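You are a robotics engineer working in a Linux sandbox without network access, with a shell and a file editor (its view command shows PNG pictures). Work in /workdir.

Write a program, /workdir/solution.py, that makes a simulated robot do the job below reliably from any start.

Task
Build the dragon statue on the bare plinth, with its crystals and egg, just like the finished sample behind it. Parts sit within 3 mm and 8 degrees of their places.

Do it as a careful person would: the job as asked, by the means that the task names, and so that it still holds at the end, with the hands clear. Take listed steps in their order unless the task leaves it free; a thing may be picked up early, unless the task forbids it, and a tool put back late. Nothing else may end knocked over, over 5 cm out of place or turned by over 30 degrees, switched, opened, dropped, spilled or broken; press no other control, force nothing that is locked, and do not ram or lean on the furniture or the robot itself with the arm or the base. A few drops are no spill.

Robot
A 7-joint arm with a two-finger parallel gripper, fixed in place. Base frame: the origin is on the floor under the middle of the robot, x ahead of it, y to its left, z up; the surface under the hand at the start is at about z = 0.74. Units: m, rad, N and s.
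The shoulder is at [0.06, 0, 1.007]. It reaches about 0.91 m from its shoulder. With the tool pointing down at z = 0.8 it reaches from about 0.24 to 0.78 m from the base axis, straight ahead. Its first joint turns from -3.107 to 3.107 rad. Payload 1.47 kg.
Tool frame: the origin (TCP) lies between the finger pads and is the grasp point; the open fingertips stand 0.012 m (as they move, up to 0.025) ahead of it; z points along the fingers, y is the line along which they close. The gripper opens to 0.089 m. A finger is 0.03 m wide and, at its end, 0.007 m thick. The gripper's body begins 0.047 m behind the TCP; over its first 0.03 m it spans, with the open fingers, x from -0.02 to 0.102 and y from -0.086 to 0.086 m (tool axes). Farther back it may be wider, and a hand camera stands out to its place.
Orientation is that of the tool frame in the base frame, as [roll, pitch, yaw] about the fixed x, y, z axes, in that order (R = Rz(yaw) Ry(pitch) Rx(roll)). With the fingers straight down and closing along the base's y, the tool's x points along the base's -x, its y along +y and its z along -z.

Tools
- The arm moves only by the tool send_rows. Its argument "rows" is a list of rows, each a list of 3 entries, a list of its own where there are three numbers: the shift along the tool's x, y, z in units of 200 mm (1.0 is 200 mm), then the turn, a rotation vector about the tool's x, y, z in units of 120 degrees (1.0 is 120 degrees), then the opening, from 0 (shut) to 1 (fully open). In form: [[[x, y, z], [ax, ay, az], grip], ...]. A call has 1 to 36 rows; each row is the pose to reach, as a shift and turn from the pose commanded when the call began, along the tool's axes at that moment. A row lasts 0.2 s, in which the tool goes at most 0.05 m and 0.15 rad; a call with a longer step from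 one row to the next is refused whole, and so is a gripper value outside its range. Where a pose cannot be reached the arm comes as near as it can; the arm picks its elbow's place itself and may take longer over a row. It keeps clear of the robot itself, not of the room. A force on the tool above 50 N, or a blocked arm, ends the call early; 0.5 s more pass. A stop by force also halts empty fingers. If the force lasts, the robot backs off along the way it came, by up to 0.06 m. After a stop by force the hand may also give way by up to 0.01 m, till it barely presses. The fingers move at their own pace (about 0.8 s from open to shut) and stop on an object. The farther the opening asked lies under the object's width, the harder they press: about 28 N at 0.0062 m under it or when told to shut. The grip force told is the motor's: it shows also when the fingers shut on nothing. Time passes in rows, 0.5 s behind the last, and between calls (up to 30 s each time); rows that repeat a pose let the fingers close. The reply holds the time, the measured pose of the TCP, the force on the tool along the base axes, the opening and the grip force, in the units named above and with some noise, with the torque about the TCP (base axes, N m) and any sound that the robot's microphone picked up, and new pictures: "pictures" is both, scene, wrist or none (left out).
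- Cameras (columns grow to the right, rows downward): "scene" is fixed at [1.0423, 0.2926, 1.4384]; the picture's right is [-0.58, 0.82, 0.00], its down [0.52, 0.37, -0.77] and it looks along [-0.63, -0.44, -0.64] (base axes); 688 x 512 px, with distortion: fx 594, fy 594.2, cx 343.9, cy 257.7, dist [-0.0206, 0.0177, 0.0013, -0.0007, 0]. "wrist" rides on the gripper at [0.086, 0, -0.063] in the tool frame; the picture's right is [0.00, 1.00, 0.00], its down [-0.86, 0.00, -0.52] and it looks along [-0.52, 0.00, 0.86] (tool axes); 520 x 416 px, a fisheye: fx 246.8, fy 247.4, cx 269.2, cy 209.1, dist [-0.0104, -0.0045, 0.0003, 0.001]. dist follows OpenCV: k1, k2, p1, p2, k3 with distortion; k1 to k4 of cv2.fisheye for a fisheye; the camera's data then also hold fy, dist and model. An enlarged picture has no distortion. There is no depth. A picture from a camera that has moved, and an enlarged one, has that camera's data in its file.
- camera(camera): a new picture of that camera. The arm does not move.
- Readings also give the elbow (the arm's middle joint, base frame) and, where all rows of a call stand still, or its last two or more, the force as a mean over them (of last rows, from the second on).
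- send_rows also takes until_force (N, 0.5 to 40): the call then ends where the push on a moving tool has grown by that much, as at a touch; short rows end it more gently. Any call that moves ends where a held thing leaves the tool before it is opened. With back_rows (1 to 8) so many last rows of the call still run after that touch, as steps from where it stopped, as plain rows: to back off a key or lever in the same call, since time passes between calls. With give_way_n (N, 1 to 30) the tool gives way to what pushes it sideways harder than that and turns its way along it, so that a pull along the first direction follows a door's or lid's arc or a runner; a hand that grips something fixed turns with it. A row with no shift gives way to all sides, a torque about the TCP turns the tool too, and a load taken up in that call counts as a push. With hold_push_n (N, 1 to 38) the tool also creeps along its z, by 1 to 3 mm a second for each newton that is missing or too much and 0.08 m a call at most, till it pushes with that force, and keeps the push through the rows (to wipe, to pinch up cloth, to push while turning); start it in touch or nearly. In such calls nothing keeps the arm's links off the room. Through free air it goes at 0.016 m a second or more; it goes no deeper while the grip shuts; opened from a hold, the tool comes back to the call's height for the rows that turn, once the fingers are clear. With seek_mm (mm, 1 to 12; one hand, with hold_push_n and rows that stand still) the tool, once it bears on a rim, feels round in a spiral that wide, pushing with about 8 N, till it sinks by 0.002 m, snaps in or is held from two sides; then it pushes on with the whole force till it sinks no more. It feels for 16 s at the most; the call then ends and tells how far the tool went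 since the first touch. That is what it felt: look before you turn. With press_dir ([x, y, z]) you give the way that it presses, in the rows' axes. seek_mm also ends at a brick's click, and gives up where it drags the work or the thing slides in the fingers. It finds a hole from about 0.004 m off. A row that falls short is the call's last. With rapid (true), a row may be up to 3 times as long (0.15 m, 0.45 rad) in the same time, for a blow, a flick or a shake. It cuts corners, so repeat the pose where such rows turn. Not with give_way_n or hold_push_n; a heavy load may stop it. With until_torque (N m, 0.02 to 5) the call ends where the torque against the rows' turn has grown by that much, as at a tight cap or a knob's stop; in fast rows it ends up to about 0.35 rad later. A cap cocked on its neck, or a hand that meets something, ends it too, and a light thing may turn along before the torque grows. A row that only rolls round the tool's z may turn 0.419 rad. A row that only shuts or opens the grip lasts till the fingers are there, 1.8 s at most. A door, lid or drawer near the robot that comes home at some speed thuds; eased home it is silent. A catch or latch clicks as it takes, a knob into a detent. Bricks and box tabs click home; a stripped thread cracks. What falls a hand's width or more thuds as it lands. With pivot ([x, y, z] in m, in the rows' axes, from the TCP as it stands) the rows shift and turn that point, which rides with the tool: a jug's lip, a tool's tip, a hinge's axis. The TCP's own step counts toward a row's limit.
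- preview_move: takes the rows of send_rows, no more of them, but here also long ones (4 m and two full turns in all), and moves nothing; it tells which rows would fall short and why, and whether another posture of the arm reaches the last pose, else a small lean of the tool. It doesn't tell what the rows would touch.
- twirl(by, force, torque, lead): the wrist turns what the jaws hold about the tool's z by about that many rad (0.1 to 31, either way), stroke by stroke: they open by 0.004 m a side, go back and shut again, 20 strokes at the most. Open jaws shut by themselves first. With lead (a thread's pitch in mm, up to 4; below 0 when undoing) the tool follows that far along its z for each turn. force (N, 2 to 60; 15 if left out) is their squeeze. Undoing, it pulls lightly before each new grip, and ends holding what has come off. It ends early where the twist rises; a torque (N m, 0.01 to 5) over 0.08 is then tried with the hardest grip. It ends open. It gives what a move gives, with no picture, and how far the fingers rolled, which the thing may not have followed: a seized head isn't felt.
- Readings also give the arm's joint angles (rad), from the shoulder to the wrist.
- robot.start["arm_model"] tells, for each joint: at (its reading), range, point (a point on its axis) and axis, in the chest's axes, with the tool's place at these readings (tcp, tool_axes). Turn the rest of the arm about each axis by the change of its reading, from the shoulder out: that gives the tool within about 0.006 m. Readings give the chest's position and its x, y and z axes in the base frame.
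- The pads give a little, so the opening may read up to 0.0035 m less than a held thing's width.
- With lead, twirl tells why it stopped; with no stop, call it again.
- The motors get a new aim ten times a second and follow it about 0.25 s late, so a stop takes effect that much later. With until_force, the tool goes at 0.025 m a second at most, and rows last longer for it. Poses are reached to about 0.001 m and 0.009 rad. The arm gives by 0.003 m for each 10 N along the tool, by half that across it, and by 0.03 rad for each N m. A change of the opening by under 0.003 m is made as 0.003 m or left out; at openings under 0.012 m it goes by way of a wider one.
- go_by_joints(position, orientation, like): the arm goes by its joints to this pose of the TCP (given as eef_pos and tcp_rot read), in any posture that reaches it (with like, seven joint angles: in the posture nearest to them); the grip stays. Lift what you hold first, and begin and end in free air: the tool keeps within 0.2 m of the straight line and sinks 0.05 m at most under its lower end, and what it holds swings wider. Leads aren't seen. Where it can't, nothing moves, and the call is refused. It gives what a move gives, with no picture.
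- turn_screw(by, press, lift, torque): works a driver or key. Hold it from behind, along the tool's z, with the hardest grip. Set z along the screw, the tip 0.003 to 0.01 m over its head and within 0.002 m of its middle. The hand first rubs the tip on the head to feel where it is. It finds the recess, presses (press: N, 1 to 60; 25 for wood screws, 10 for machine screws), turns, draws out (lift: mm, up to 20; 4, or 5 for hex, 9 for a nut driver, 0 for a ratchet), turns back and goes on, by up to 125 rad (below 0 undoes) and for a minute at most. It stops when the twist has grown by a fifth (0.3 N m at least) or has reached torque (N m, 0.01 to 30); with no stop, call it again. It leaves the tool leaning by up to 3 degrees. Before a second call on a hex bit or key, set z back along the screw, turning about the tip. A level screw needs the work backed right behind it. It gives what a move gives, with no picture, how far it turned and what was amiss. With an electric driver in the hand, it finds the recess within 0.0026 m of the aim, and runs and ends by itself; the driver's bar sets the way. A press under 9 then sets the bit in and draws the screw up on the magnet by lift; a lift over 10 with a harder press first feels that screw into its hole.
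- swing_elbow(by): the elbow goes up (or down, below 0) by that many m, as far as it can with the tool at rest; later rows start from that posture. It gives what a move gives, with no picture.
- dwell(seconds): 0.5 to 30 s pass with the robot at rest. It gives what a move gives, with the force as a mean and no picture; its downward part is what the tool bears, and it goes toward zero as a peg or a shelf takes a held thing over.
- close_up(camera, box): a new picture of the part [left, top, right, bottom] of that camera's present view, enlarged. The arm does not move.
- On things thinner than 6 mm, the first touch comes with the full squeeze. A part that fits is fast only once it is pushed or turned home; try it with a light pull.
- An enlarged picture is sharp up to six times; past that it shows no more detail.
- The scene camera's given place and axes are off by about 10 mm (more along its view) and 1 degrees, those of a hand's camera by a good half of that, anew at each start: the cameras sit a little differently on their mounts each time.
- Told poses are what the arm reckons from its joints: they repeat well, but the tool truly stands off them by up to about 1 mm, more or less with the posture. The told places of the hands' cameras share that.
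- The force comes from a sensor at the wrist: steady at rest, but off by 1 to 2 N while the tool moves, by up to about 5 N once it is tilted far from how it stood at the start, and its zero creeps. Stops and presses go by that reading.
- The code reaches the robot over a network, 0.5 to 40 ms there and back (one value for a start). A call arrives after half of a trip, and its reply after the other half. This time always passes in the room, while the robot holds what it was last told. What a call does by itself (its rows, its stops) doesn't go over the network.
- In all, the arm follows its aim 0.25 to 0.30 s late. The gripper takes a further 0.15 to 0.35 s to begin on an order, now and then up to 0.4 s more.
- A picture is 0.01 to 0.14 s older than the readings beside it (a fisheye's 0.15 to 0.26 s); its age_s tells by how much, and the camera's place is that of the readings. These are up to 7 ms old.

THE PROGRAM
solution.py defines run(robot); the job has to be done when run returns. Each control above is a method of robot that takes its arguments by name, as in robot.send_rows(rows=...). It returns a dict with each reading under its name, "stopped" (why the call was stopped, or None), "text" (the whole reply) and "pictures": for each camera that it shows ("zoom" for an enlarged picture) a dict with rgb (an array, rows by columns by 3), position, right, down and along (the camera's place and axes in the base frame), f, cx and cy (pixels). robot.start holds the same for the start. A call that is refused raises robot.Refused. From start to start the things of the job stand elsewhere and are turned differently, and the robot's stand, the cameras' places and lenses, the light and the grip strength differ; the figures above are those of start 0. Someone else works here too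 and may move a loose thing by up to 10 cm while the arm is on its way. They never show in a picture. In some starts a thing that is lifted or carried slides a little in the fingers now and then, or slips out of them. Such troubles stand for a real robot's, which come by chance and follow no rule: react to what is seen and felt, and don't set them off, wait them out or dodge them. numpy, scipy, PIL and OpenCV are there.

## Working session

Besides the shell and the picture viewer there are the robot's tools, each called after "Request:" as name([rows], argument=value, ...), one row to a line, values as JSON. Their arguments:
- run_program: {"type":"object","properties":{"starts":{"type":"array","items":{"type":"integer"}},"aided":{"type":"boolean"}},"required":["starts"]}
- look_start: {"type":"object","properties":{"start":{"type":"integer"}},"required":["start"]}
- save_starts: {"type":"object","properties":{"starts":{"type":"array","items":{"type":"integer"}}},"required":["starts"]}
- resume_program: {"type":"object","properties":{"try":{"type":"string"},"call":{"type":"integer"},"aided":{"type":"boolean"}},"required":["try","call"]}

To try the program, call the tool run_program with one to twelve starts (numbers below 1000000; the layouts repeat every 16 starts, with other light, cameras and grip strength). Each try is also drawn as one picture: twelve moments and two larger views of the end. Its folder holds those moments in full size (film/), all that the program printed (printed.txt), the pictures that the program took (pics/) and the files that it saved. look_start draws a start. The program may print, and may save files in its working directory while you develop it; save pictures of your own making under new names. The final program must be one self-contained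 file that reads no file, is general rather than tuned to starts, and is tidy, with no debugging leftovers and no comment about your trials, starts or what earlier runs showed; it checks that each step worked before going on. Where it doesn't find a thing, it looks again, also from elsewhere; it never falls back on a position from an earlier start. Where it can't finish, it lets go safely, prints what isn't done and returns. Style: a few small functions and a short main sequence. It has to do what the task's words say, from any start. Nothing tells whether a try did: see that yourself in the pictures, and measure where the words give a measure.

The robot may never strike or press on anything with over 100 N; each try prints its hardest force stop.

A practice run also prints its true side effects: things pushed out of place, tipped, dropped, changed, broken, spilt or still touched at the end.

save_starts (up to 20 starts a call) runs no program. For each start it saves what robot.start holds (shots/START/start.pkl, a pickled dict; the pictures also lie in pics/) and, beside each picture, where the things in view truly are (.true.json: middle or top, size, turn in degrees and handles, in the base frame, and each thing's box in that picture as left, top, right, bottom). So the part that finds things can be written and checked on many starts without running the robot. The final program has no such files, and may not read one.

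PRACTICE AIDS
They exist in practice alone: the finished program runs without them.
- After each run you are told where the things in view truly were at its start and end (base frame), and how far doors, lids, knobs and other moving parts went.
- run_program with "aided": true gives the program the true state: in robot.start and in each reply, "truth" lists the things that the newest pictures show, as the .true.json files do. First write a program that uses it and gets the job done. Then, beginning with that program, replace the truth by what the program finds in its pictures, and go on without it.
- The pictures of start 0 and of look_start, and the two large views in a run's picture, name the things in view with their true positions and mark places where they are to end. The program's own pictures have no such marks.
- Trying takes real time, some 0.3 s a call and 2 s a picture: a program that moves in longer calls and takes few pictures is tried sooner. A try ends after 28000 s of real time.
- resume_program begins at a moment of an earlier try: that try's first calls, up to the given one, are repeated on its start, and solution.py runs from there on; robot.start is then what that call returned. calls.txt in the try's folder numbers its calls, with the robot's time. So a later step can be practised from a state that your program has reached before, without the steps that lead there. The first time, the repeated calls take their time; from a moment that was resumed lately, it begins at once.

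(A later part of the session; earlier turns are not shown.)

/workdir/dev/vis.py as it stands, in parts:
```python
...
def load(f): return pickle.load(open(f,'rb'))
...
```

```bash
cd /workdir; ls; ls dev runs; cat dev/base.py; cat dev/vis.py
```

```text
dev
pics
runs
shots
solution.py
start0
v
dev:
base.py
cal4.npy
ex1.py
ex2.py
ex3.py
ex4.py
ex5.py
ex6.py
mont.py
t1.py
t2.py
t3.py
t4.py
t5.py
t6.py
t7.py
vis.py

runs:
002_start1
003_start1
004_start1
004_start4
004_start9
005_start4
006_start4
007_start4
008_start0
008_start12
008_start15
008_start2
008_start5
008_start9
import numpy as np, cv2, pickle, time
from scipy.spatial.transform import Rotation as Rot

DOWN = np.diag([-1.0, 1.0, -1.0])
def rz(a): return Rot.from_euler('z', a).as_matrix()
def ry(a): return Rot.from_euler('y', a).as_matrix()
def rx(a): return Rot.from_euler('x', a).as_matrix()

class Arm:
    def __init__(s, robot):
        s.r = robot; s.grip = 1.0; s.n = 0; s.take(robot.start)
    def take(s, rep):
        s.last = rep
        if 'eef_pos' in rep:
            s.p = np.array(rep['eef_pos'], float); s.R = Rot.from_euler('xyz', rep['tcp_rot']).as_matrix()
        return rep
    def rows(s, p, R, step=0.04, turn=0.13):
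        d = s.R.T @ (np.asarray(p) - s.p); w = Rot.from_matrix(s.R.T @ R).as_rotvec()
        n = int(max(1, np.ceil(np.linalg.norm(d) / step), np.ceil(np.linalg.norm(w) / turn)))
        return [[list(d * k / n / 0.2), list(w * k / n / np.radians(120)), s.grip] for k in range(1, n + 1)]
    def move(s, p, R=None, step=0.04, **kw):
        R = s.R if R is None else R
        while True:
            rows = s.rows(p, R, step)
            rep = s.take(s.r.send_rows(rows=rows[:36], **kw))
            if rep['stopped']: print('stopped', rep['stopped'])
            if len(rows) <= 36 or rep['stopped']: return rep
    def set_grip(s, g, n=1):
        s.grip = g
        return s.take(s.r.send_rows(rows=[[[0,0,0],[0,0,0],g]]*n))
    def pic(s, cam='wrist', name=None):
        rep = s.r.camera(camera=cam); p = rep['pictures'][cam]; s.keep(p, name, rep); return p
    def zoom(s, box, cam='wrist', name=None):
        rep = s.r.close_up(camera=cam, box=[int(round(b)) for b in box]); p = rep['pictures']['zoom']; s.keep(p, name, rep); return p
    def keep(s, p, name, rep):
        if name:
            q = dict(p); q['tcp'] = s.p; q['R'] = s.R; q['truth'] = rep.get('truth')
            pickle.dump(q, open(name + '.pkl', 'wb'))

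def project(pic, P):
    A = np.array([pic['right'], pic['down'], pic['along']])
    c = (np.atleast_2d(P) - pic['position']) @ A.T
    if pic.get('model') == 'fisheye':
        r = np.hypot(c[:,0], c[:,1]); th = np.arctan2(r, c[:,2]); k = pic['dist']
        td = th * (1 + k[0]*th**2 + k[1]*th**4 + k[2]*th**6 + k[3]*th**8)
        xy = c[:, :2] * (td / np.maximum(r, 1e-9))[:, None]
    else:
        xy = c[:, :2] / c[:, 2:]
    return xy * [pic['f'], pic.get('fy', pic['f'])] + [pic['cx'], pic['cy']]

FLIP = np.diag([1.0, -1.0, -1.0])
CAM = np.array([0.086, 0, -0.063])
def ori(yaw, tilt=0.0): return rz(yaw) @ ry(-tilt) @ FLIP
def jump(a, p, yaw, tilt=0.0):
    az = np.arctan2(p[1], p[0] - 0.06)
    rep = a.take(a.r.go_by_joints(position=list(map(float, p)), orientation=list(Rot.from_matrix(ori(yaw, tilt)).as_euler('xyz')), like=[az, 0.2, 0, 1.7, 0, 1.24, float(np.clip(az - yaw, -3, 3))]))
    return rep
def wrist_cam(a):
    w = dict(a.r.start['pictures']['wrist']); R0 = Rot.from_euler('xyz', a.r.start['tcp_rot']).as_matrix()
    D = a.R @ R0.T
    w['position'] = a.p + D @ (w['position'] - a.r.start['eef_pos'])
    for k in ('right', 'down', 'along'): w[k] = D @ w[k]
    return w
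def shoot(a, c, size, name, margin=6):
    P = np.array([[i, j, k] for i in (-.5, .5) for j in (-.5, .5) for k in (-.5, .5)]) * size + c
    u = project(wrist_cam(a), P); lo = np.maximum(u.min(0) - margin, 0); hi = np.minimum(u.max(0) + margin, [520, 416])
    return a.zoom([*lo, *hi], 'wrist', name)
def view(a, c, yaw, tilt, dist, off=0.35):
    R = ori(yaw, tilt); d = R @ np.array([-np.sin(off), 0, np.cos(off)])
    p = np.asarray(c) - dist * d - R @ CAM
    rep = a.move(p, R)
    a.take(a.r.dwell(seconds=0.5))
    return rep
import sys; sys.path.insert(0,'/workdir/dev')
from base import *
from scipy.optimize import least_squares
def load(f): return pickle.load(open(f,'rb'))
def fixed(pic, cal):
    """cal: shift (3) and turn (3) in camera axes, focal scale"""
    A = np.array([pic['right'], pic['down'], pic['along']]); q = dict(pic)
    u,_,vt = np.linalg.svd(A); A = u@vt
    q['position'] = pic['position'] + A.T @ cal[:3]
    q['right'], q['down'], q['along'] = Rot.from_rotvec(cal[3:6]).as_matrix().T @ A
    if len(cal) > 6:
        q['f'] = pic['f'] * (1 + cal[6])
        if 'fy' in pic: q['fy'] = pic['fy'] * (1 + cal[6])
    return q
def sample(pic, P):
    u = project(pic, P.reshape(-1, 3)).astype(np.float32).reshape(P.shape[0], -1, 2)
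    return cv2.remap(pic['rgb'].astype(np.float32), u[..., 0], u[..., 1], cv2.INTER_LINEAR, borderMode=cv2.BORDER_CONSTANT, borderValue=(np.nan,)*3).reshape(P.shape)
def ortho(pic, o, ex, ey, w, h, res):
    X, Y = np.meshgrid((np.arange(w) - (w-1)/2) * res, (np.arange(h) - (h-1)/2) * res)
    return np.nan_to_num(sample(pic, np.asarray(o) + X[..., None] * np.asarray(ex) + Y[..., None] * np.asarray(ey))).astype(np.uint8)
def rect(cx, cy, sx, sy, z, n=5, frac=0.7):
    t = np.linspace(-frac, frac, n) / 2; P = []; N = []
    for d in ((1, 0), (-1, 0), (0, 1), (0, -1)):
        for k in t:
            P.append([cx + d[0]*sx/2 + abs(d[1])*k*sx, cy + d[1]*sy/2 + abs(d[0])*k*sy, z]); N.append([*d, 0])
    return np.array(P), np.array(N, float)
def hits(pic, P, N, reach, step=None, lin=False):
    step = step or reach / 15
    s = np.arange(-reach, reach + 1e-9, step); T = np.cross(N, [0, 0, 1.])
    im = sum(sample(pic, P[:, None] + s[None, :, None] * N[:, None] + t * T[:, None]) for t in (-0.0005, 0, 0.0005)) / 3
    if lin: im = (im/255)**2.2*255
    from scipy.ndimage import gaussian_filter1d
    g = np.linalg.norm(gaussian_filter1d(im, max(1, 0.0003/step), axis=1, order=1, mode='nearest'), axis=2)
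    ok = np.isfinite(g).all(1); g = np.nan_to_num(g)
    k = np.clip(g.argmax(1), 1, len(s) - 2); i = np.arange(len(P)); a, b, c = g[i, k-1], g[i, k], g[i, k+1]
    d = s[k] + step * 0.5 * (a - c) / np.minimum(a - 2*b + c, -1e-9)
    ok &= (b >= a) & (b >= c) & (b/step*0.001 > 6)
    return project(pic, P + d[:, None] * N), ok, d
def rays(pic, u):
    A = np.array([pic['right'], pic['down'], pic['along']])
    xy = (np.atleast_2d(u) - [pic['cx'], pic['cy']]) / [pic['f'], pic.get('fy', pic['f'])]
    return np.c_[xy, np.ones(len(xy))] @ A
def on_plane(pic, u, z):
    d = rays(pic, u); return pic['position'] + d * ((z - pic['position'][2]) / d[:, 2])[:, None]
```

```bash
cd /workdir; cat dev/t2.py; cat dev/t4.py; cat dev/mont.py; cat dev/ex6.py; ls runs/008_start0
```

```text
from vis import *
np.set_printoptions(precision=3, suppress=True, linewidth=150)
pics=[load(f'runs/005_start4/pl_{k:02d}.pkl') for k in range(11)]
G0=np.array([[.010,0,.016],[.010,-.066,.0104],[.038,.078,.0084],[-.038,.078,.0084],[-.046,.012,.0084]])
def model(G,S):
    a=[rect(x,y,s,s,0,3,.5) for x,y,s in G]+[rect(S[2],S[3],S[0],S[1],0,9,.7)]
    return np.vstack([p for p,n in a]),np.vstack([n for p,n in a])
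S0=np.array([.132,.206,0,0])
def unpack(x): return x[:7], x[7:11], G0+np.r_[0,0,x[11:24]].reshape(5,3), S0+x[24:28]
def world(x):
    cal,pose,G,S=unpack(x); P,N=model(G,S); R=rz(pose[3]); return P@R.T+pose[:3], N@R.T
x=np.zeros(28); x[7:10]=[.54,-.14,.784]
offs=[]
for p in pics:
    im=ortho(p,x[7:10],[1,0,0],[0,1,0],320,480,0.0005).astype(np.float32).mean(2)
    t=np.ones((420,260),np.float32)
    for a,b,s in G0: t[int(round(209.5+(b-s/2)/.0005)):int(round(209.5+(b+s/2)/.0005)),int(round(129.5+(a-s/2)/.0005)):int(round(129.5+(a+s/2)/.0005))]=0
    hp=lambda a:a-cv2.GaussianBlur(a,(0,0),8)
    r=cv2.matchTemplate(hp(im),hp(t),cv2.TM_CCORR); _,_,_,l=cv2.minMaxLoc(r); offs.append(np.r_[(np.array(l)-30)*.0005,0])
print(np.array(offs)*1000)
def solve(x,free,obs):
    def res(y):
        z=x.copy(); z[free]=y; P,N=world(z); r=[]
        for p,(u,ok) in zip(pics,obs):
            q=fixed(p,z[:7]); r.append((((on_plane(q,u,z[9])-P)*N).sum(1))[ok])
        return np.concatenate(r)*1000
    s=least_squares(res,x[free],loss='cauchy',f_scale=0.3,x_scale=1e-3); z=x.copy(); z[free]=s.x; return z,s.fun
P,N=world(x); obs=[hits(p,P+o,N,.003)[:2] for p,o in zip(pics,offs)]
x,r=solve(x,list(range(6))+[7,8,9,10],obs)
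for name,free in [('rigid',list(range(6))+[7,8,9,10]),('geom',list(range(6))+[7,8,9]+list(range(11,28))),('geom+f',list(range(7))+[7,8,9]+list(range(11,28)))]:
    if name=='geom': x[10]=0
    for it in range(2):
        P,N=world(x); obs=[hits(fixed(p,x[:7]),P,N,.0015)[:2] for p in pics]
        x,r=solve(x,free,obs)
    cal,pose,G,S=unpack(x); print(name,'cal',cal*1000,'pose',pose*1000,'mad',np.median(abs(r)),len(r)); print(G*1000,S*1000)
    P,N=world(x)
    for p,(u,ok) in zip(pics,obs):
        e=((on_plane(fixed(p,x[:7]),u,x[9])-P)*N).sum(1)*1000; ok=ok&(abs(e)<1); A=np.c_[N[:,:2],np.cross(P-x[7:10],N)[:,2]*10][ok]; s=np.linalg.lstsq(A,e[ok],rcond=None)[0]; print('   ',s,np.median(abs(e[ok]-A@s)).round(3),ok.sum())
    if name=='geom': np.save('dev/cal4.npy',x[:6])
from vis import *
np.set_printoptions(precision=2, suppress=True, linewidth=150)
cal=np.load('dev/cal4.npy'); O=np.array([.53885,-.1405,.7828])
def pics(n): return [fixed(load(f'runs/005_start4/{n}_{k}.pkl'),cal) for k in range(9)]
def fit(n,c,z,s):
    ps=pics(n); x=np.array([*c,z,s,s,0.])
    def w(x):
        P,N=rect(0,0,x[3],x[4],0,9,.8 if s>.02 else .6); R=rz(x[5]); return P@R.T+O+x[:3],N@R.T
    for reach in (.002,.001,.001):
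        P,N=w(x); obs=[hits(p,P,N,reach)[:2] for p in ps]
        def res(x):
            P,N=w(x); return 1000*np.concatenate([((on_plane(p,u,P[0,2])-P)*N).sum(1)[ok] for p,(u,ok) in zip(ps,obs)])
        r=least_squares(res,x,loss='cauchy',f_scale=.2,x_scale=1e-3); x=r.x
    print('%-14s'%n,x[:5]*1000,'deg %.2f'%np.degrees(x[5]),'mad %.2f'%np.median(abs(r.fun)),len(r.fun))
for a in [('body',(-.105,.221),.064,.0104),('body',(-.093,.195),.064,.0084),('body',(-.117,.195),.064,.0084),('neck',(-.0185,-.2705),.04,.0084),('neck',(-.01,-.27),-.008,.044),('head',(-.02,.18),-.008,.044),('tail',(-.09,-.17),-.008,.044),('leftwing',(.095,.26),-.008,.044),('rightwing',(.05,-.17),-.008,.044),('egg',(-.11,.295),-.008,.044),('shortcrystal',(-.01,.29),-.008,.044),('tallcrystal',(-.11,-.29),-.008,.044)]: fit(*a)
import cv2,numpy as np,pickle,glob,sys
out=sys.argv[1]; cols=int(sys.argv[2]); W=int(sys.argv[3])
ims=[]
for f in sys.argv[4:]:
    im=pickle.load(open(f,'rb'))['rgb'][:,:,::-1] if f.endswith('.pkl') else cv2.imread(f)
    if not ims: H=int(round(W*im.shape[0]/im.shape[1]))
    s=min(W/im.shape[1],H/im.shape[0]); im=cv2.resize(im,None,fx=s,fy=s,interpolation=cv2.INTER_AREA if s<1 else cv2.INTER_CUBIC)[:H,:W]
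    c=np.zeros((H,W,3),np.uint8); c[:im.shape[0],:im.shape[1]]=im
    cv2.putText(c,'/'.join(f.split('/')[-3:]).replace('runs/','').replace('/pics','').rsplit('.',1)[0][-40:],(3,13),0,0.45,(0,255,255),1)
    ims.append(c)
while len(ims)%cols: ims.append(ims[0]*0)
cv2.imwrite(out,np.vstack([np.hstack(ims[r:r+cols]) for r in range(0,len(ims),cols)]))
def run(robot):
    a = Arm(robot)
    T = {t['name']: t for t in robot.start['truth']}
    P = np.array(T['dragon body']['centre']) - [-.105, .202, .033]; P[2] = 0.784
    pickle.dump(P, open('P.pkl', 'wb'))
    sc = robot.start['pictures']['scene']
    def shot(c, h, name):
        u = project(sc, c)[0]
        if u[0] < 25 or u[0] > 663 or u[1] < 25 or u[1] > 487: return
        u = np.clip(u, h, np.array([688, 512]) - h)
        a.zoom([u[0]-h, u[1]-h*.75, u[0]+h, u[1]+h*.75], 'scene', name)
    shot(P, 100, 'plinth')
    for n, t in T.items():
        if 'dragon' in n and 'plinth' not in n and 'sample' not in n or 'crystal' in n: shot(t['centre'], 72 if 'wing' in n or 'body' in n else 58, n.replace('dragon', '').replace(' ', ''))
P.pkl
body.pkl
calls.txt
egg.pkl
film
film.png
head.pkl
leftwing.pkl
neck.pkl
pics
plinth.pkl
printed.txt
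rightwing.pkl
shortcrystal.pkl
solution.py
tail.pkl
tallcrystal.pkl
```

View /workdir/start0/pics/000_scene.png

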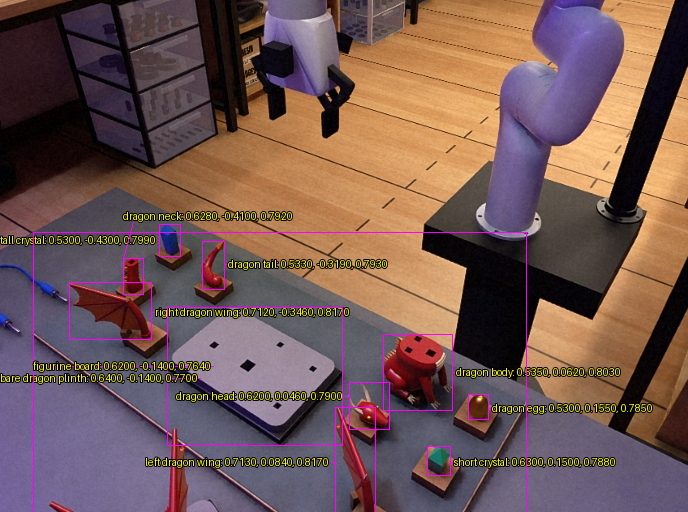

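View /workdir/start0/pics/000_wrist.png

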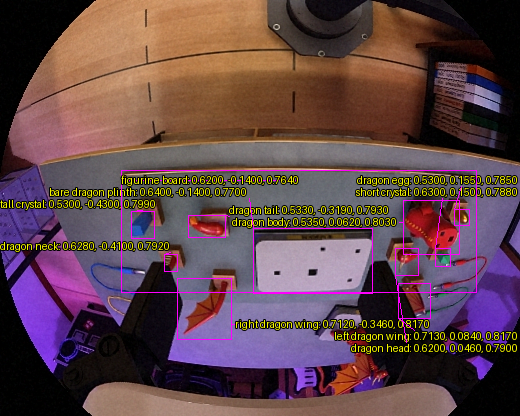

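```bash
cd /workdir; python3 dev/mont.py v/a.png 4 480 runs/008_start0/{body,head,neck,tail,egg,rightwing,shortcrystal,tallcrystal}.pkl runs/008_start5/{body,head,neck,tail}.pkl; cat shots/0/pics/000_wrist.true.json | head -c 5000
```

```text
{"time_s": 0.0, "things": [{"name": "dragon body", "centre": [0.535, 0.062, 0.803], "size": [0.09, 0.078, 0.089], "yaw": -90.0, "tilt": 0, "foot_top_z": [0.759, 0.848], "box": [403, 200, 459, 254]}, {"name": "dragon tail", "centre": [0.533, -0.319, 0.793], "size": [0.058, 0.06, 0.069], "yaw": -90.0, "tilt": 0, "foot_top_z": [0.759, 0.828], "box": [188, 215, 225, 237]}, {"name": "tall crystal", "centre": [0.53, -0.43, 0.799], "size": [0.019, 0.019, 0.074], "yaw": -90.0, "tilt": 0, "foot_top_z": [0.762, 0.836], "box": [131, 211, 154, 238]}, {"name": "short crystal", "centre": [0.63, 0.15, 0.788], "size": [0.019, 0.019, 0.052], "yaw": -90.0, "tilt": 0, "foot_top_z": [0.762, 0.814], "box": [435, 248, 450, 266]}, {"name": "dragon egg", "centre": [0.53, 0.155, 0.785], "size": [0.026, 0.026, 0.046], "yaw": -90.0, "tilt": 0, "foot_top_z": [0.762, 0.807], "box": [454, 209, 469, 225]}, {"name": "right dragon wing", "centre": [0.712, -0.346, 0.817], "size": [0.089, 0.06, 0.113], "yaw": -90.0, "tilt": 0, "foot_top_z": [0.761, 0.874], "box": [177, 278, 231, 339]}, {"name": "left dragon wing", "centre": [0.713, 0.084, 0.817], "size": [0.089, 0.06, 0.113], "yaw": -90.0, "tilt": 0, "foot_top_z": [0.761, 0.874], "box": [398, 283, 430, 318]}, {"name": "dragon neck", "centre": [0.628, -0.41, 0.792], "size": [0.03, 0.024, 0.063], "yaw": 0.0, "tilt": 0, "foot_top_z": [0.761, 0.824], "box": [164, 254, 177, 271]}, {"name": "dragon head", "centre": [0.62, 0.046, 0.79], "size": [0.053, 0.03, 0.057], "yaw": -90.0, "tilt": 0, "foot_top_z": [0.762, 0.819], "box":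 [395, 248, 418, 275]}, {"name": "bare dragon plinth", "centre": [0.64, -0.14, 0.77], "size": [0.214, 0.14, 0.028], "yaw": -90.0, "tilt": 0, "foot_top_z": [0.756, 0.784], "box": [253, 228, 372, 293]}, {"name": "figurine board", "centre": [0.62, -0.14, 0.764], "size": [0.68, 0.32, 0.048], "yaw": -90.0, "tilt": 0, "foot_top_z": [0.74, 0.788], "box": [121, 170, 476, 292]}]}
```

View /workdir/v/a.png

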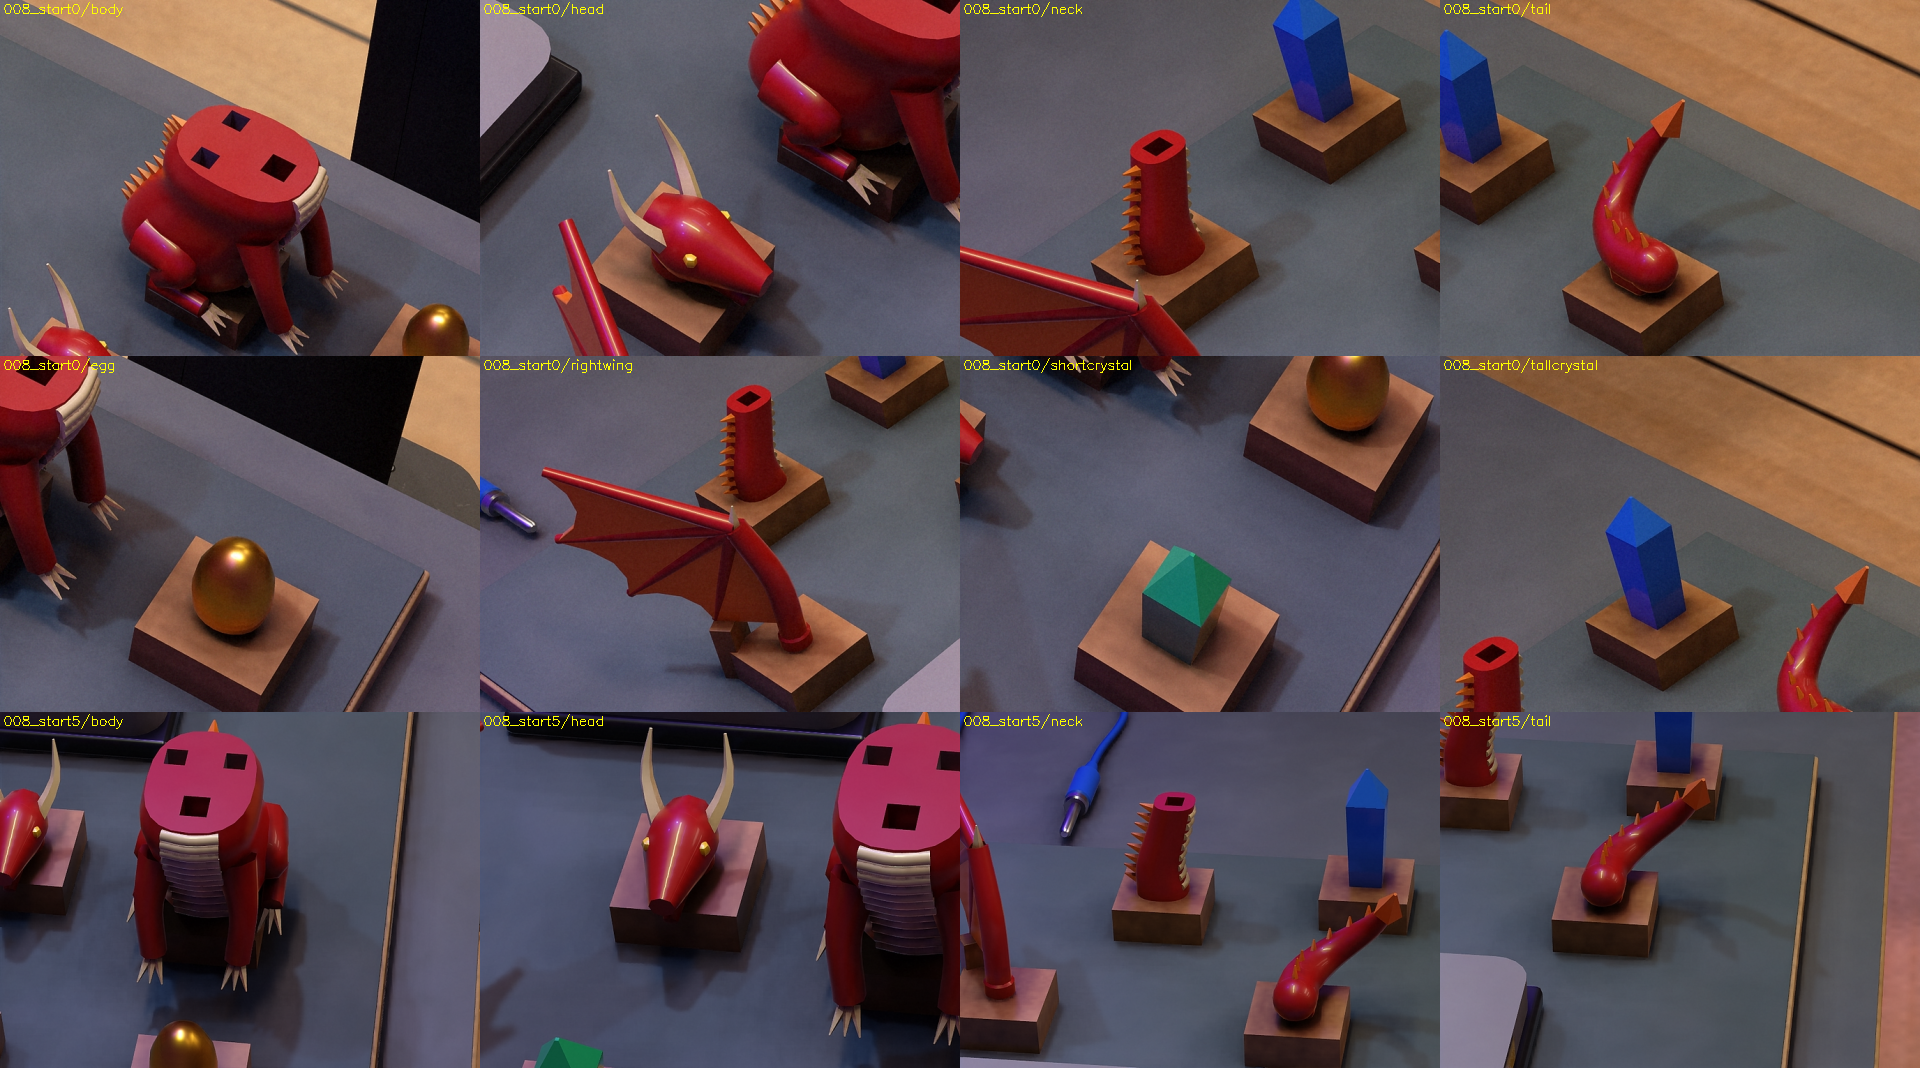

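```bash
cd /workdir; cat > dev/mot.py <<'EOF'
import pickle
from dataclasses import dataclass

import cv2
import numpy as np
from scipy.spatial.transform import Rotation

MM = 0.001
UP = np.array([0.0, 0.0, 1.0])
SHOULDER = np.array([0.06, 0.0, 1.007])
MAX_OPENING = 0.089


def pose(at=(0, 0, 0), turn=(0, 0, 0)):
    T = np.eye(4)
    T[:3, :3], T[:3, 3] = Rotation.from_rotvec(turn).as_matrix(), at
    return T

def upright(at, yaw): return pose(at, yaw * UP)
def shifted(T, by): return pose(by) @ T
def apply(T, P): return np.asarray(P) @ T[:3, :3].T + T[:3, 3]
def heading(T): return np.arctan2(T[1, 0], T[0, 0])
def wrap(a): return (a + np.pi) % (2 * np.pi) - np.pi
def rotvec(T): return Rotation.from_matrix(T[:3, :3]).as_rotvec()
inv = np.linalg.inv

def hand(at, yaw, tilt=0.0):
    return upright(at, yaw) @ pose(turn=(0, -tilt, 0)) @ pose(turn=(np.pi, 0, 0))

def bearing(T):
    return np.arctan2(T[1, 3], T[0, 3] - SHOULDER[0])

def spare_reach(T):
    wrist = T[:3, 3] - 0.247 * T[:3, 2] - SHOULDER
    along = wrist @ T[:3, 2]
    return 0.637 - np.hypot(np.linalg.norm(wrist - along * T[:3, 2]) - 0.076, along)

def within_reach(T):
    T, az = T.copy(), bearing(T)
    lean = pose(turn=(0.005 * np.sin(az), -0.005 * np.cos(az), 0))[:3, :3]
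    for _ in range(200):
        if spare_reach(T) >= 0:
            break
        T[:3, :3] = lean @ T[:3, :3]
    return T


class Arm:
    def __init__(self, robot):
        self.robot, self.width = robot, MAX_OPENING
        self.note(robot.start)
        self.aim = self.tcp

    def note(self, reply):
        self.reply = reply
        self.tcp = pose(reply["eef_pos"], Rotation.from_euler("xyz", reply["tcp_rot"]).as_rotvec())
        self.force = np.array(reply["ft_force"])
        return reply.get("stopped")

    def row(self, T):
        step = inv(self.aim) @ T
        return [list(step[:3, 3] / 0.2), list(rotvec(step) / np.radians(120)), self.width / MAX_OPENING]

    def move(self, goal, step=0.035, **options):
        start = self.aim
        shift, turn = goal[:3, 3] - start[:3, 3], rotvec(inv(start) @ goal)
        count = int(max(1, np.ceil(np.linalg.norm(shift) / step), np.ceil(np.linalg.norm(turn) / 0.07)))
        path = [within_reach(shifted(start @ pose(turn=turn * k / count), shift * k / count)) for k in range(1, count + 1)]
        for k in range(0, count, 36):
            stop = self.note(self.robot.send_rows(rows=[self.row(T) for T in path[k:k + 36]], **options))
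            self.aim = path[k:k + 36][-1]
            if stop:
                way = shift / max(np.linalg.norm(shift), 1e-9)
                self.aim = shifted(self.aim, way * ((self.tcp - self.aim)[:3, 3] @ way))
            if np.linalg.norm((self.tcp - self.aim)[:3, 3]) > 0.004 or np.linalg.norm(rotvec(inv(self.tcp) @ self.aim)) > 0.05:
                print('   resync', (self.tcp - self.aim)[:3, 3] * 1000, self.reply['text'][:300])
                self.aim = self.tcp
            if stop:
                return stop
        return None

    def jump(self, goal):
        goal = within_reach(goal)
        az = bearing(goal)
        like = [az, 0.2, 0, 1.7, 0, 1.24, np.clip(wrap(az - heading(goal)), -3, 3)]
        stop = self.note(self.robot.go_by_joints(position=goal[:3, 3].tolist(), like=[float(q) for q in like],
                                                 orientation=Rotation.from_matrix(goal[:3, :3]).as_euler("xyz").tolist()))
        self.aim = self.tcp if stop else goal
        return stop

    def grip(self, width):
        self.width = float(np.clip(width, 0, MAX_OPENING))
        self.note(self.robot.send_rows(rows=[self.row(self.aim)]))
        return self.reply["opening"]

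    def rest(self, seconds=0.5):
        self.note(self.robot.dwell(seconds=seconds))


def chain(*balls):
    b = np.array(balls, float); out = [b[0]]
    for p, q in zip(b, b[1:]):
        n = int(np.ceil(np.linalg.norm((q - p)[:3]) / 4))
        out += [p + (q - p) * k / n for k in range(1, n + 1)]
    return np.array(out)

def both(b): return np.vstack([b, b * [1, -1, 1, 1]])
def wing(side):
    e = (12, 0, 72)
    b = np.vstack([chain((0, 0, 3, 7), (2, 0, 35, 6.5), (*e, 6), (10, 0, 82, 2)), chain((*e, 4), (88, 0, 100, 2.5))]
                  + [chain((*e, 3), (s, 0, z, 2.5)) for s, z in ((94, 60), (70, 26), (35, 11), (85, 80), (75, 45), (50, 22))])
    b[:, :3] = apply(upright((0, 0, 0), side * np.radians(148)), b[:, :3])
    return b

@dataclass
class Kind:
    parent: str
    socket: tuple
    peg: float
    grip: tuple
    width: float
    yaws: tuple
    balls: np.ndarray

W = lambda s: (11 * np.cos(np.radians(148)), s * 11 * np.sin(np.radians(148)), 48)
KIT = {
    "tail": Kind("plinth", (-66, -10, 0), 13, (13, 0, 21.5), 20, (0, 180), chain((9, 0, 10, 10), (-8, 2, 11, 9.5), (-22, 14, 20, 7), (-28, 32, 36, 4), (-26, 46, 52, 3))),
    "egg": Kind("plinth", (12, 46, 0), 12, (0, 0, 22), 26, (0, 90, 180, 270), chain((0, 0, 13, 13), (0, 0, 24, 10))),
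    "short crystal": Kind("plinth", (78, 38, 0), 12, (0, 0, 23), 19, (0, 90, 180, 270), chain((0, 0, 10, 12), (0, 0, 29, 12))),
    "tall crystal": Kind("plinth", (78, -38, 0), 12, (0, 0, 32), 19, (0, 90, 180, 270), chain((0, 0, 10, 12), (0, 0, 50, 12))),
    "body": Kind("plinth", (0, -10, 0), 15, (6, 0, 60), 48.5, (0, 180), np.vstack([chain((-18, 0, 24, 26), (8, 0, 50, 25)), both(chain((0, 8, 62, 14), (20, 6, 62, 14))), both(chain((22, 18, 55, 8), (34, 18, 6, 6), (45, 18, 3, 3))), both(chain((-22, 26, 28, 11), (-4, 31, 16, 8), (-16, 31, 5, 5), (12, 31, 3, 4)))])),
    "neck": Kind("body", (21, 0, 74), 13, (4, 0, 32), 21, (0, 180), chain((0, 0, 10, 14), (6, 0, 40, 12))),
    "left wing": Kind("body", (-5, 12, 74), 13, W(1), 12, (148, -32), wing(1)),
    "right wing": Kind("body", (-5, -12, 74), 13, W(-1), 12, (-148, 32), wing(-1)),
    "head": Kind("neck", (8, 0, 50), 12, (9, 0, 22.5), 25, (0, 180), np.vstack([chain((-3, 0, 12, 9), (3, 0, 13, 12.5), (28, 0, 10, 5)), both(chain((-2, 7, 21, 3), (-14, 14, 30, 2.5), (-24, 16, 45, 1)))])),
}

def balls_at(name, T):
    b = KIT[name].balls * MM
    return np.c_[apply(T, b[:, :3]), b[:, 3]]

def clearance(T, width, balls):
    w = width / 2 / MM
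    boxes = np.array([[-15, 15, w, w + 9, 15, 25], [-15, 15, w, w + 16, -15, 15], [-16, 16, w, w + 20, -22, -15],
                      [-18, 18, w, w + 28, -32, -22], [-19, 19, 12, min(w + 54, 88), -62, -32], [-20, 20, 0, 54, -75, -47],
                      [-40, 40, 0, 54, -200, -65], [66, 104, 0, 24, -100, -47], [20, 70, 0, 24, -120, -65], [-80, 0, 0, 40, -200, -100]]) * MM
    p = apply(inv(T), balls[:, :3])
    p[:, 1] = abs(p[:, 1])
    gap = np.maximum(boxes[:, None, ::2] - p, p - boxes[:, None, 1::2])
    return (np.linalg.norm(np.maximum(gap, 0), axis=2) - balls[:, 3]).min()

def plan_grasp(name, start, goal, others, quiet=False):
    kind, best = KIT[name], (-np.inf, None)
    own = balls_at(name, np.eye(4))
    for yaw in np.radians(kind.yaws):
        for tilt in np.radians(np.arange(-35, 36, 2.5)):
            grasp = hand(np.array(kind.grip) * MM, yaw, tilt) @ pose((0, 0, -6 * MM))
            grasp[2, 3] = max(grasp[2, 3], (25 * np.cos(tilt) + 15 * abs(np.sin(tilt)) + 2.5) * MM)
            ends = [start @ grasp, goal @ grasp]
            reach = min(spare_reach(shifted(T, 0.04 * UP)) for T in ends)
            if reach < 0: continue
            roll = max(abs(wrap(bearing(T) - heading(T))) for T in ends)
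            room = min(clearance(within_reach(shifted(T, h * UP)), (kind.width + 12) * MM, others) for T in ends for h in (0, 0.02, 0.04, 0.07, 0.1))
            mine = clearance(grasp, (kind.width + 40) * MM, own)
            score = min(room, mine + 0.004, 0.010) / MM - 8 * abs(tilt) - 0.3 * roll - 20 * max(0, roll - 2.7)
            if score > best[0]:
                best = (score, grasp, np.degrees([yaw, tilt, roll]), np.array([reach, room, mine]) / MM)
    if not quiet: print(name, 'plan', best[0].round(1), best[2].round(), best[3].round(1))
    return best[1]
EOF
cat > dev/ex7.py <<'EOF'

np.set_printoptions(precision=1, suppress=True, linewidth=170)
STANDS = {"head": (-20, 180, 90), "tail": (-90, -170, 90), "left wing": (95, 260, 90), "right wing": (50, -170, 90), "egg": (-110, 295, 90),
          "short crystal": (-10, 290, 90), "tall crystal": (-110, -290, 90), "neck": (-10, -270, 180), "body": (-105, 200, 90)}
def tname(n): return {'left wing': 'left dragon wing', 'right wing': 'right dragon wing'}.get(n, n if 'crystal' in n else 'dragon ' + n)
def layout(P):
    where = {n: upright(P + np.array([x, y, -10]) * MM, np.radians(a)) for n, (x, y, a) in STANDS.items()}
    goal = {'plinth': upright(P, np.pi / 2)}
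    for n, k in KIT.items(): goal[n] = goal[k.parent] @ pose(np.array(k.socket) * MM)
    return where, goal

def log(arm, tag, ref=None):
    r = arm.reply
    print('  %-8s t=%.1f' % (tag, r['t']), 'd', (arm.tcp - ref)[:3, 3] * 1000 if ref is not None else '', 'F', arm.force, 'T', np.array(r['ft_torque']) * 100, 'open %.1f gf %.0f' % (r['opening'] * 1000, r['gripper_force']), r.get('stopped') or '', r.get('sound') or '')

def peek(arm, name, tag):
    rep = arm.robot.camera(camera='wrist')
    p = dict(rep['pictures']['wrist']); p['tcp'] = arm.tcp; p['truth'] = rep['truth']
    pickle.dump(p, open('%s_%s.pkl' % (name.replace(' ', ''), tag), 'wb'))
    for t in rep['truth']:
        if t['name'] == tname(name): print('    truth', tag, 'in tool', apply(inv(arm.tcp), t['centre']) * 1000, t['centre'], 'yaw', t['yaw'], 'tilt', t['tilt'])

def at_height(T, z): return shifted(T, (z - T[2, 3]) * UP)

def run(robot):
    arm = Arm(robot)
    T = {t['name']: t for t in robot.start['truth']}
    P = np.array(T['bare dragon plinth']['centre']) + [0, 0, 0.014] + [-0.0008, -0.0003, -0.0008]
    print(P * 1000)
    where, goal = layout(P)
    for name, kind in KIT.items():
        others = np.vstack([balls_at(n, T) for n, T in where.items() if n != name])
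        top = (others[:, 2] + others[:, 3]).max()
        grasp = plan_grasp(name, where[name], goal[name], others)
        pick, place = where[name] @ grasp, goal[name] @ grasp
        arm.jump(at_height(pick, top + 0.07))
        arm.width = (kind.width + 14) * MM
        arm.move(shifted(pick, 0.05 * UP))
        arm.move(pick, until_force=6); log(arm, 'down', pick)
        arm.grip((kind.width - 9) * MM); arm.rest(); log(arm, 'shut', pick)
        peek(arm, name, 'shut')
        held = inv(where[name]) @ arm.tcp
        arm.move(shifted(pick, 0.02 * UP), step=0.007); log(arm, 'out', pick)
        high = top + 0.03 + grasp[2, 3] + kind.peg * MM
        stop = arm.move(at_height(pick, high)); log(arm, 'lift', pick)
        if not stop: stop = arm.jump(at_height(place, high)); log(arm, 'over', place)
        if not stop: stop = arm.move(shifted(place, 0.04 * UP)); log(arm, 'hover', place)
        peek(arm, name, 'hover')
        if stop or arm.reply['opening'] < (kind.width - 6) * MM:
            print('LOST', name, arm.reply['text']); arm.rest(1.0); peek(arm, name, 'lost'); robot.camera(camera='scene')
            arm.move(at_height(arm.aim, high)); del where[name]
            if name in ('body', 'neck'): return
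            continue
        for k, (dx, dy) in enumerate([(0, 0), (2.5, 0), (0, 2.5), (-2.5, 0), (0, -2.5), (2.5, 2.5), (-2.5, 2.5), (-2.5, -2.5), (2.5, -2.5), (5, 0), (0, 5), (-5, 0), (0, -5)]):
            home = shifted(place, np.array([dx, dy, 0]) * MM)
            arm.move(shifted(home, (kind.peg + 3) * MM * UP), step=0.01)
            arm.move(shifted(home, -2 * MM * UP), step=0.001, until_force=3); log(arm, 'probe%d' % k, place)
            if (arm.tcp - place)[2, 3] < (kind.peg - 3) * MM: break
            arm.move(shifted(home, (kind.peg + 3) * MM * UP), step=0.01)
        arm.move(shifted(home, -4 * MM * UP), step=0.001, until_force=10); log(arm, 'push', place)
        arm.grip((kind.width + 10) * MM); log(arm, 'open', place)
        where[name] = goal[name]
        top = max(top, (balls_at(name, goal[name]) @ [0, 0, 1, 1]).max())
        arm.move(shifted(place, 0.04 * UP), step=0.015)
        arm.move(at_height(place, top + 0.07)); log(arm, 'away', place)
        peek(arm, name, 'away')
EOF
cat > dev/t8.py <<'EOF'
exec(open('dev/mot.py').read()+open('dev/ex7.py').read())
import json
Ps=set()
for s in range(16):
    T={t['name']:t for t in pickle.load(open(f'shots/{s}/start.pkl','rb')).get('truth',[])} or {t['name']:t for c in ('wrist','scene') for t in json.load(open(f'shots/{s}/pics/000_{c}.true.json'))['things']}
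    P=tuple(T['bare dragon plinth']['centre']); print(s,P); Ps.add(P)
for P in [max(Ps,key=lambda p:p[0]-p[1]),max(Ps,key=lambda p:p[0]+p[1]),min(Ps)]:
    print(P); where,goal=layout(np.array(P)+[0,0,.014])
    for name in KIT:
        plan_grasp(name,where[name],goal[name],np.vstack([balls_at(n,T) for n,T in where.items() if n!=name])); where[name]=goal[name]
EOF
time python3 dev/t8.py
```

```text
0 (0.64, -0.14, 0.77)
1 (0.59, -0.19, 0.77)
2 (0.64, -0.19, 0.77)
3 (0.59, -0.09, 0.77)
4 (0.54, -0.14, 0.77)
5 (0.64, -0.19, 0.77)Traceback (most recent call last):
  File "/workdir/dev/t8.py", line 6, in <module>
    P=tuple(T['bare dragon plinth']['centre']); print(s,P); Ps.add(P)
            ~^^^^^^^^^^^^^^^^^^^^^^
KeyError: 'bare dragon plinth'

real	0m0.457s
user	0m0.492s
sys	0m0.084s
```

```bash
cd /workdir; sed -i "s/    P=tuple(T\['bare dragon plinth'\]\['centre'\]);/    P=tuple(T['bare dragon plinth']['centre']) if 'bare dragon plinth' in T else tuple(np.round(np.array(T['dragon tail']['centre'])+[.107,.179,-.023],3));/" dev/t8.py; time python3 dev/t8.py
```

```text
0 (0.64, -0.14, 0.77)
1 (0.59, -0.19, 0.77)
2 (0.64, -0.19, 0.77)
3 (0.59, -0.09, 0.77)
4 (0.54, -0.14, 0.77)
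5 (0.64, -0.19, 0.77)
6 (np.float64(0.59), np.float64(-0.19), np.float64(0.77))
7 (np.float64(0.64), np.float64(-0.19), np.float64(0.77))
8 (0.64, -0.19, 0.77)
9 (np.float64(0.69), np.float64(-0.19), np.float64(0.77))
10 (0.64, -0.14, 0.77)
11 (0.59, -0.19, 0.77)
12 (np.float64(0.69), np.float64(-0.19), np.float64(0.77))
13 (0.64, -0.19, 0.77)
14 (np.float64(0.69), np.float64(-0.14), np.float64(0.77))
15 (0.54, -0.19, 0.77)
(np.float64(0.69), np.float64(-0.19), np.float64(0.77))
tail plan 9.6 [180.   0.  69.] [21.6 26.  17.3]
egg plan 9.4 [  0.   0. 107.] [94.6 29.1 20. ]
short crystal plan 9.9 [270.   0.  11.] [78.8 10.7 17.5]
tall crystal plan 9.4 [270.   2.  43.] [ 7.  35.4 11.3]
body plan 9.5 [180.   0.  92.] [32.9 13.9 14.6]
neck plan 6.8 [180.  20.  76.] [ 6.4 12.2 16.7]
left wing plan 8.6 [-32.   7.  76.] [ 2.4 13.2  8.9]
right wing plan -9.1 [-148.   20.   41.] [ 0.7 -6.1 11.3]
head plan 9.5 [180.   0.  90.] [16.2 10.9 17.7]
(np.float64(0.69), np.float64(-0.14), np.float64(0.77))
tail plan 9.6 [180.   0.  73.] [37.5 26.  17.3]
egg plan 9.5 [  0.   0. 102.] [107.1  29.1  20. ]
short crystal plan 9.9 [270.   0.  14.] [69.  10.7 17.5]
tall crystal plan 9.8 [270.   0.  40.] [31.2 33.  11.3]
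body plan 9.5 [180.   0.  97.] [44.7 13.9 14.6]
neck plan 8.2 [180.  10.  80.] [ 3.7 13.3 16.7]
left wing plan 8.2 [-32.  10.  72.] [ 5.5 12.8  8.6]
right wing plan -8.4 [-148.   15.   45.] [ 3.2 -6.1 11. ]
head plan 9.5 [180.   0.  95.] [25.3 10.9 17.7]
(0.54, -0.19, 0.77)
tail plan 9.7 [180.   0.  64.] [157.2  26.   17.3]
egg plan 9.4 [  0.   0. 112.] [233.3  29.1  20. ]
short crystal plan 9.9 [270.   0.  14.] [224.1  10.7  17.5]
tall crystal plan 9.7 [270.   0.  52.] [99.  33.  11.3]
body plan 9.5 [180.   0.  92.] [171.1  13.9  14.6]
neck plan 9.3 [  0.   0. 135.] [50.9 12.7 16.6]
left wing plan 9.6 [-32.   0.  81.] [129.   15.1  10.3]
right wing plan -3.2 [-148.   -5.   36.] [31.  -2.3 -2.6]
head plan 9.5 [180.   0.  90.] [149.3  10.9  17.7]
real	0m3.673s
user	0m3.830s
sys	0m0.043s
```

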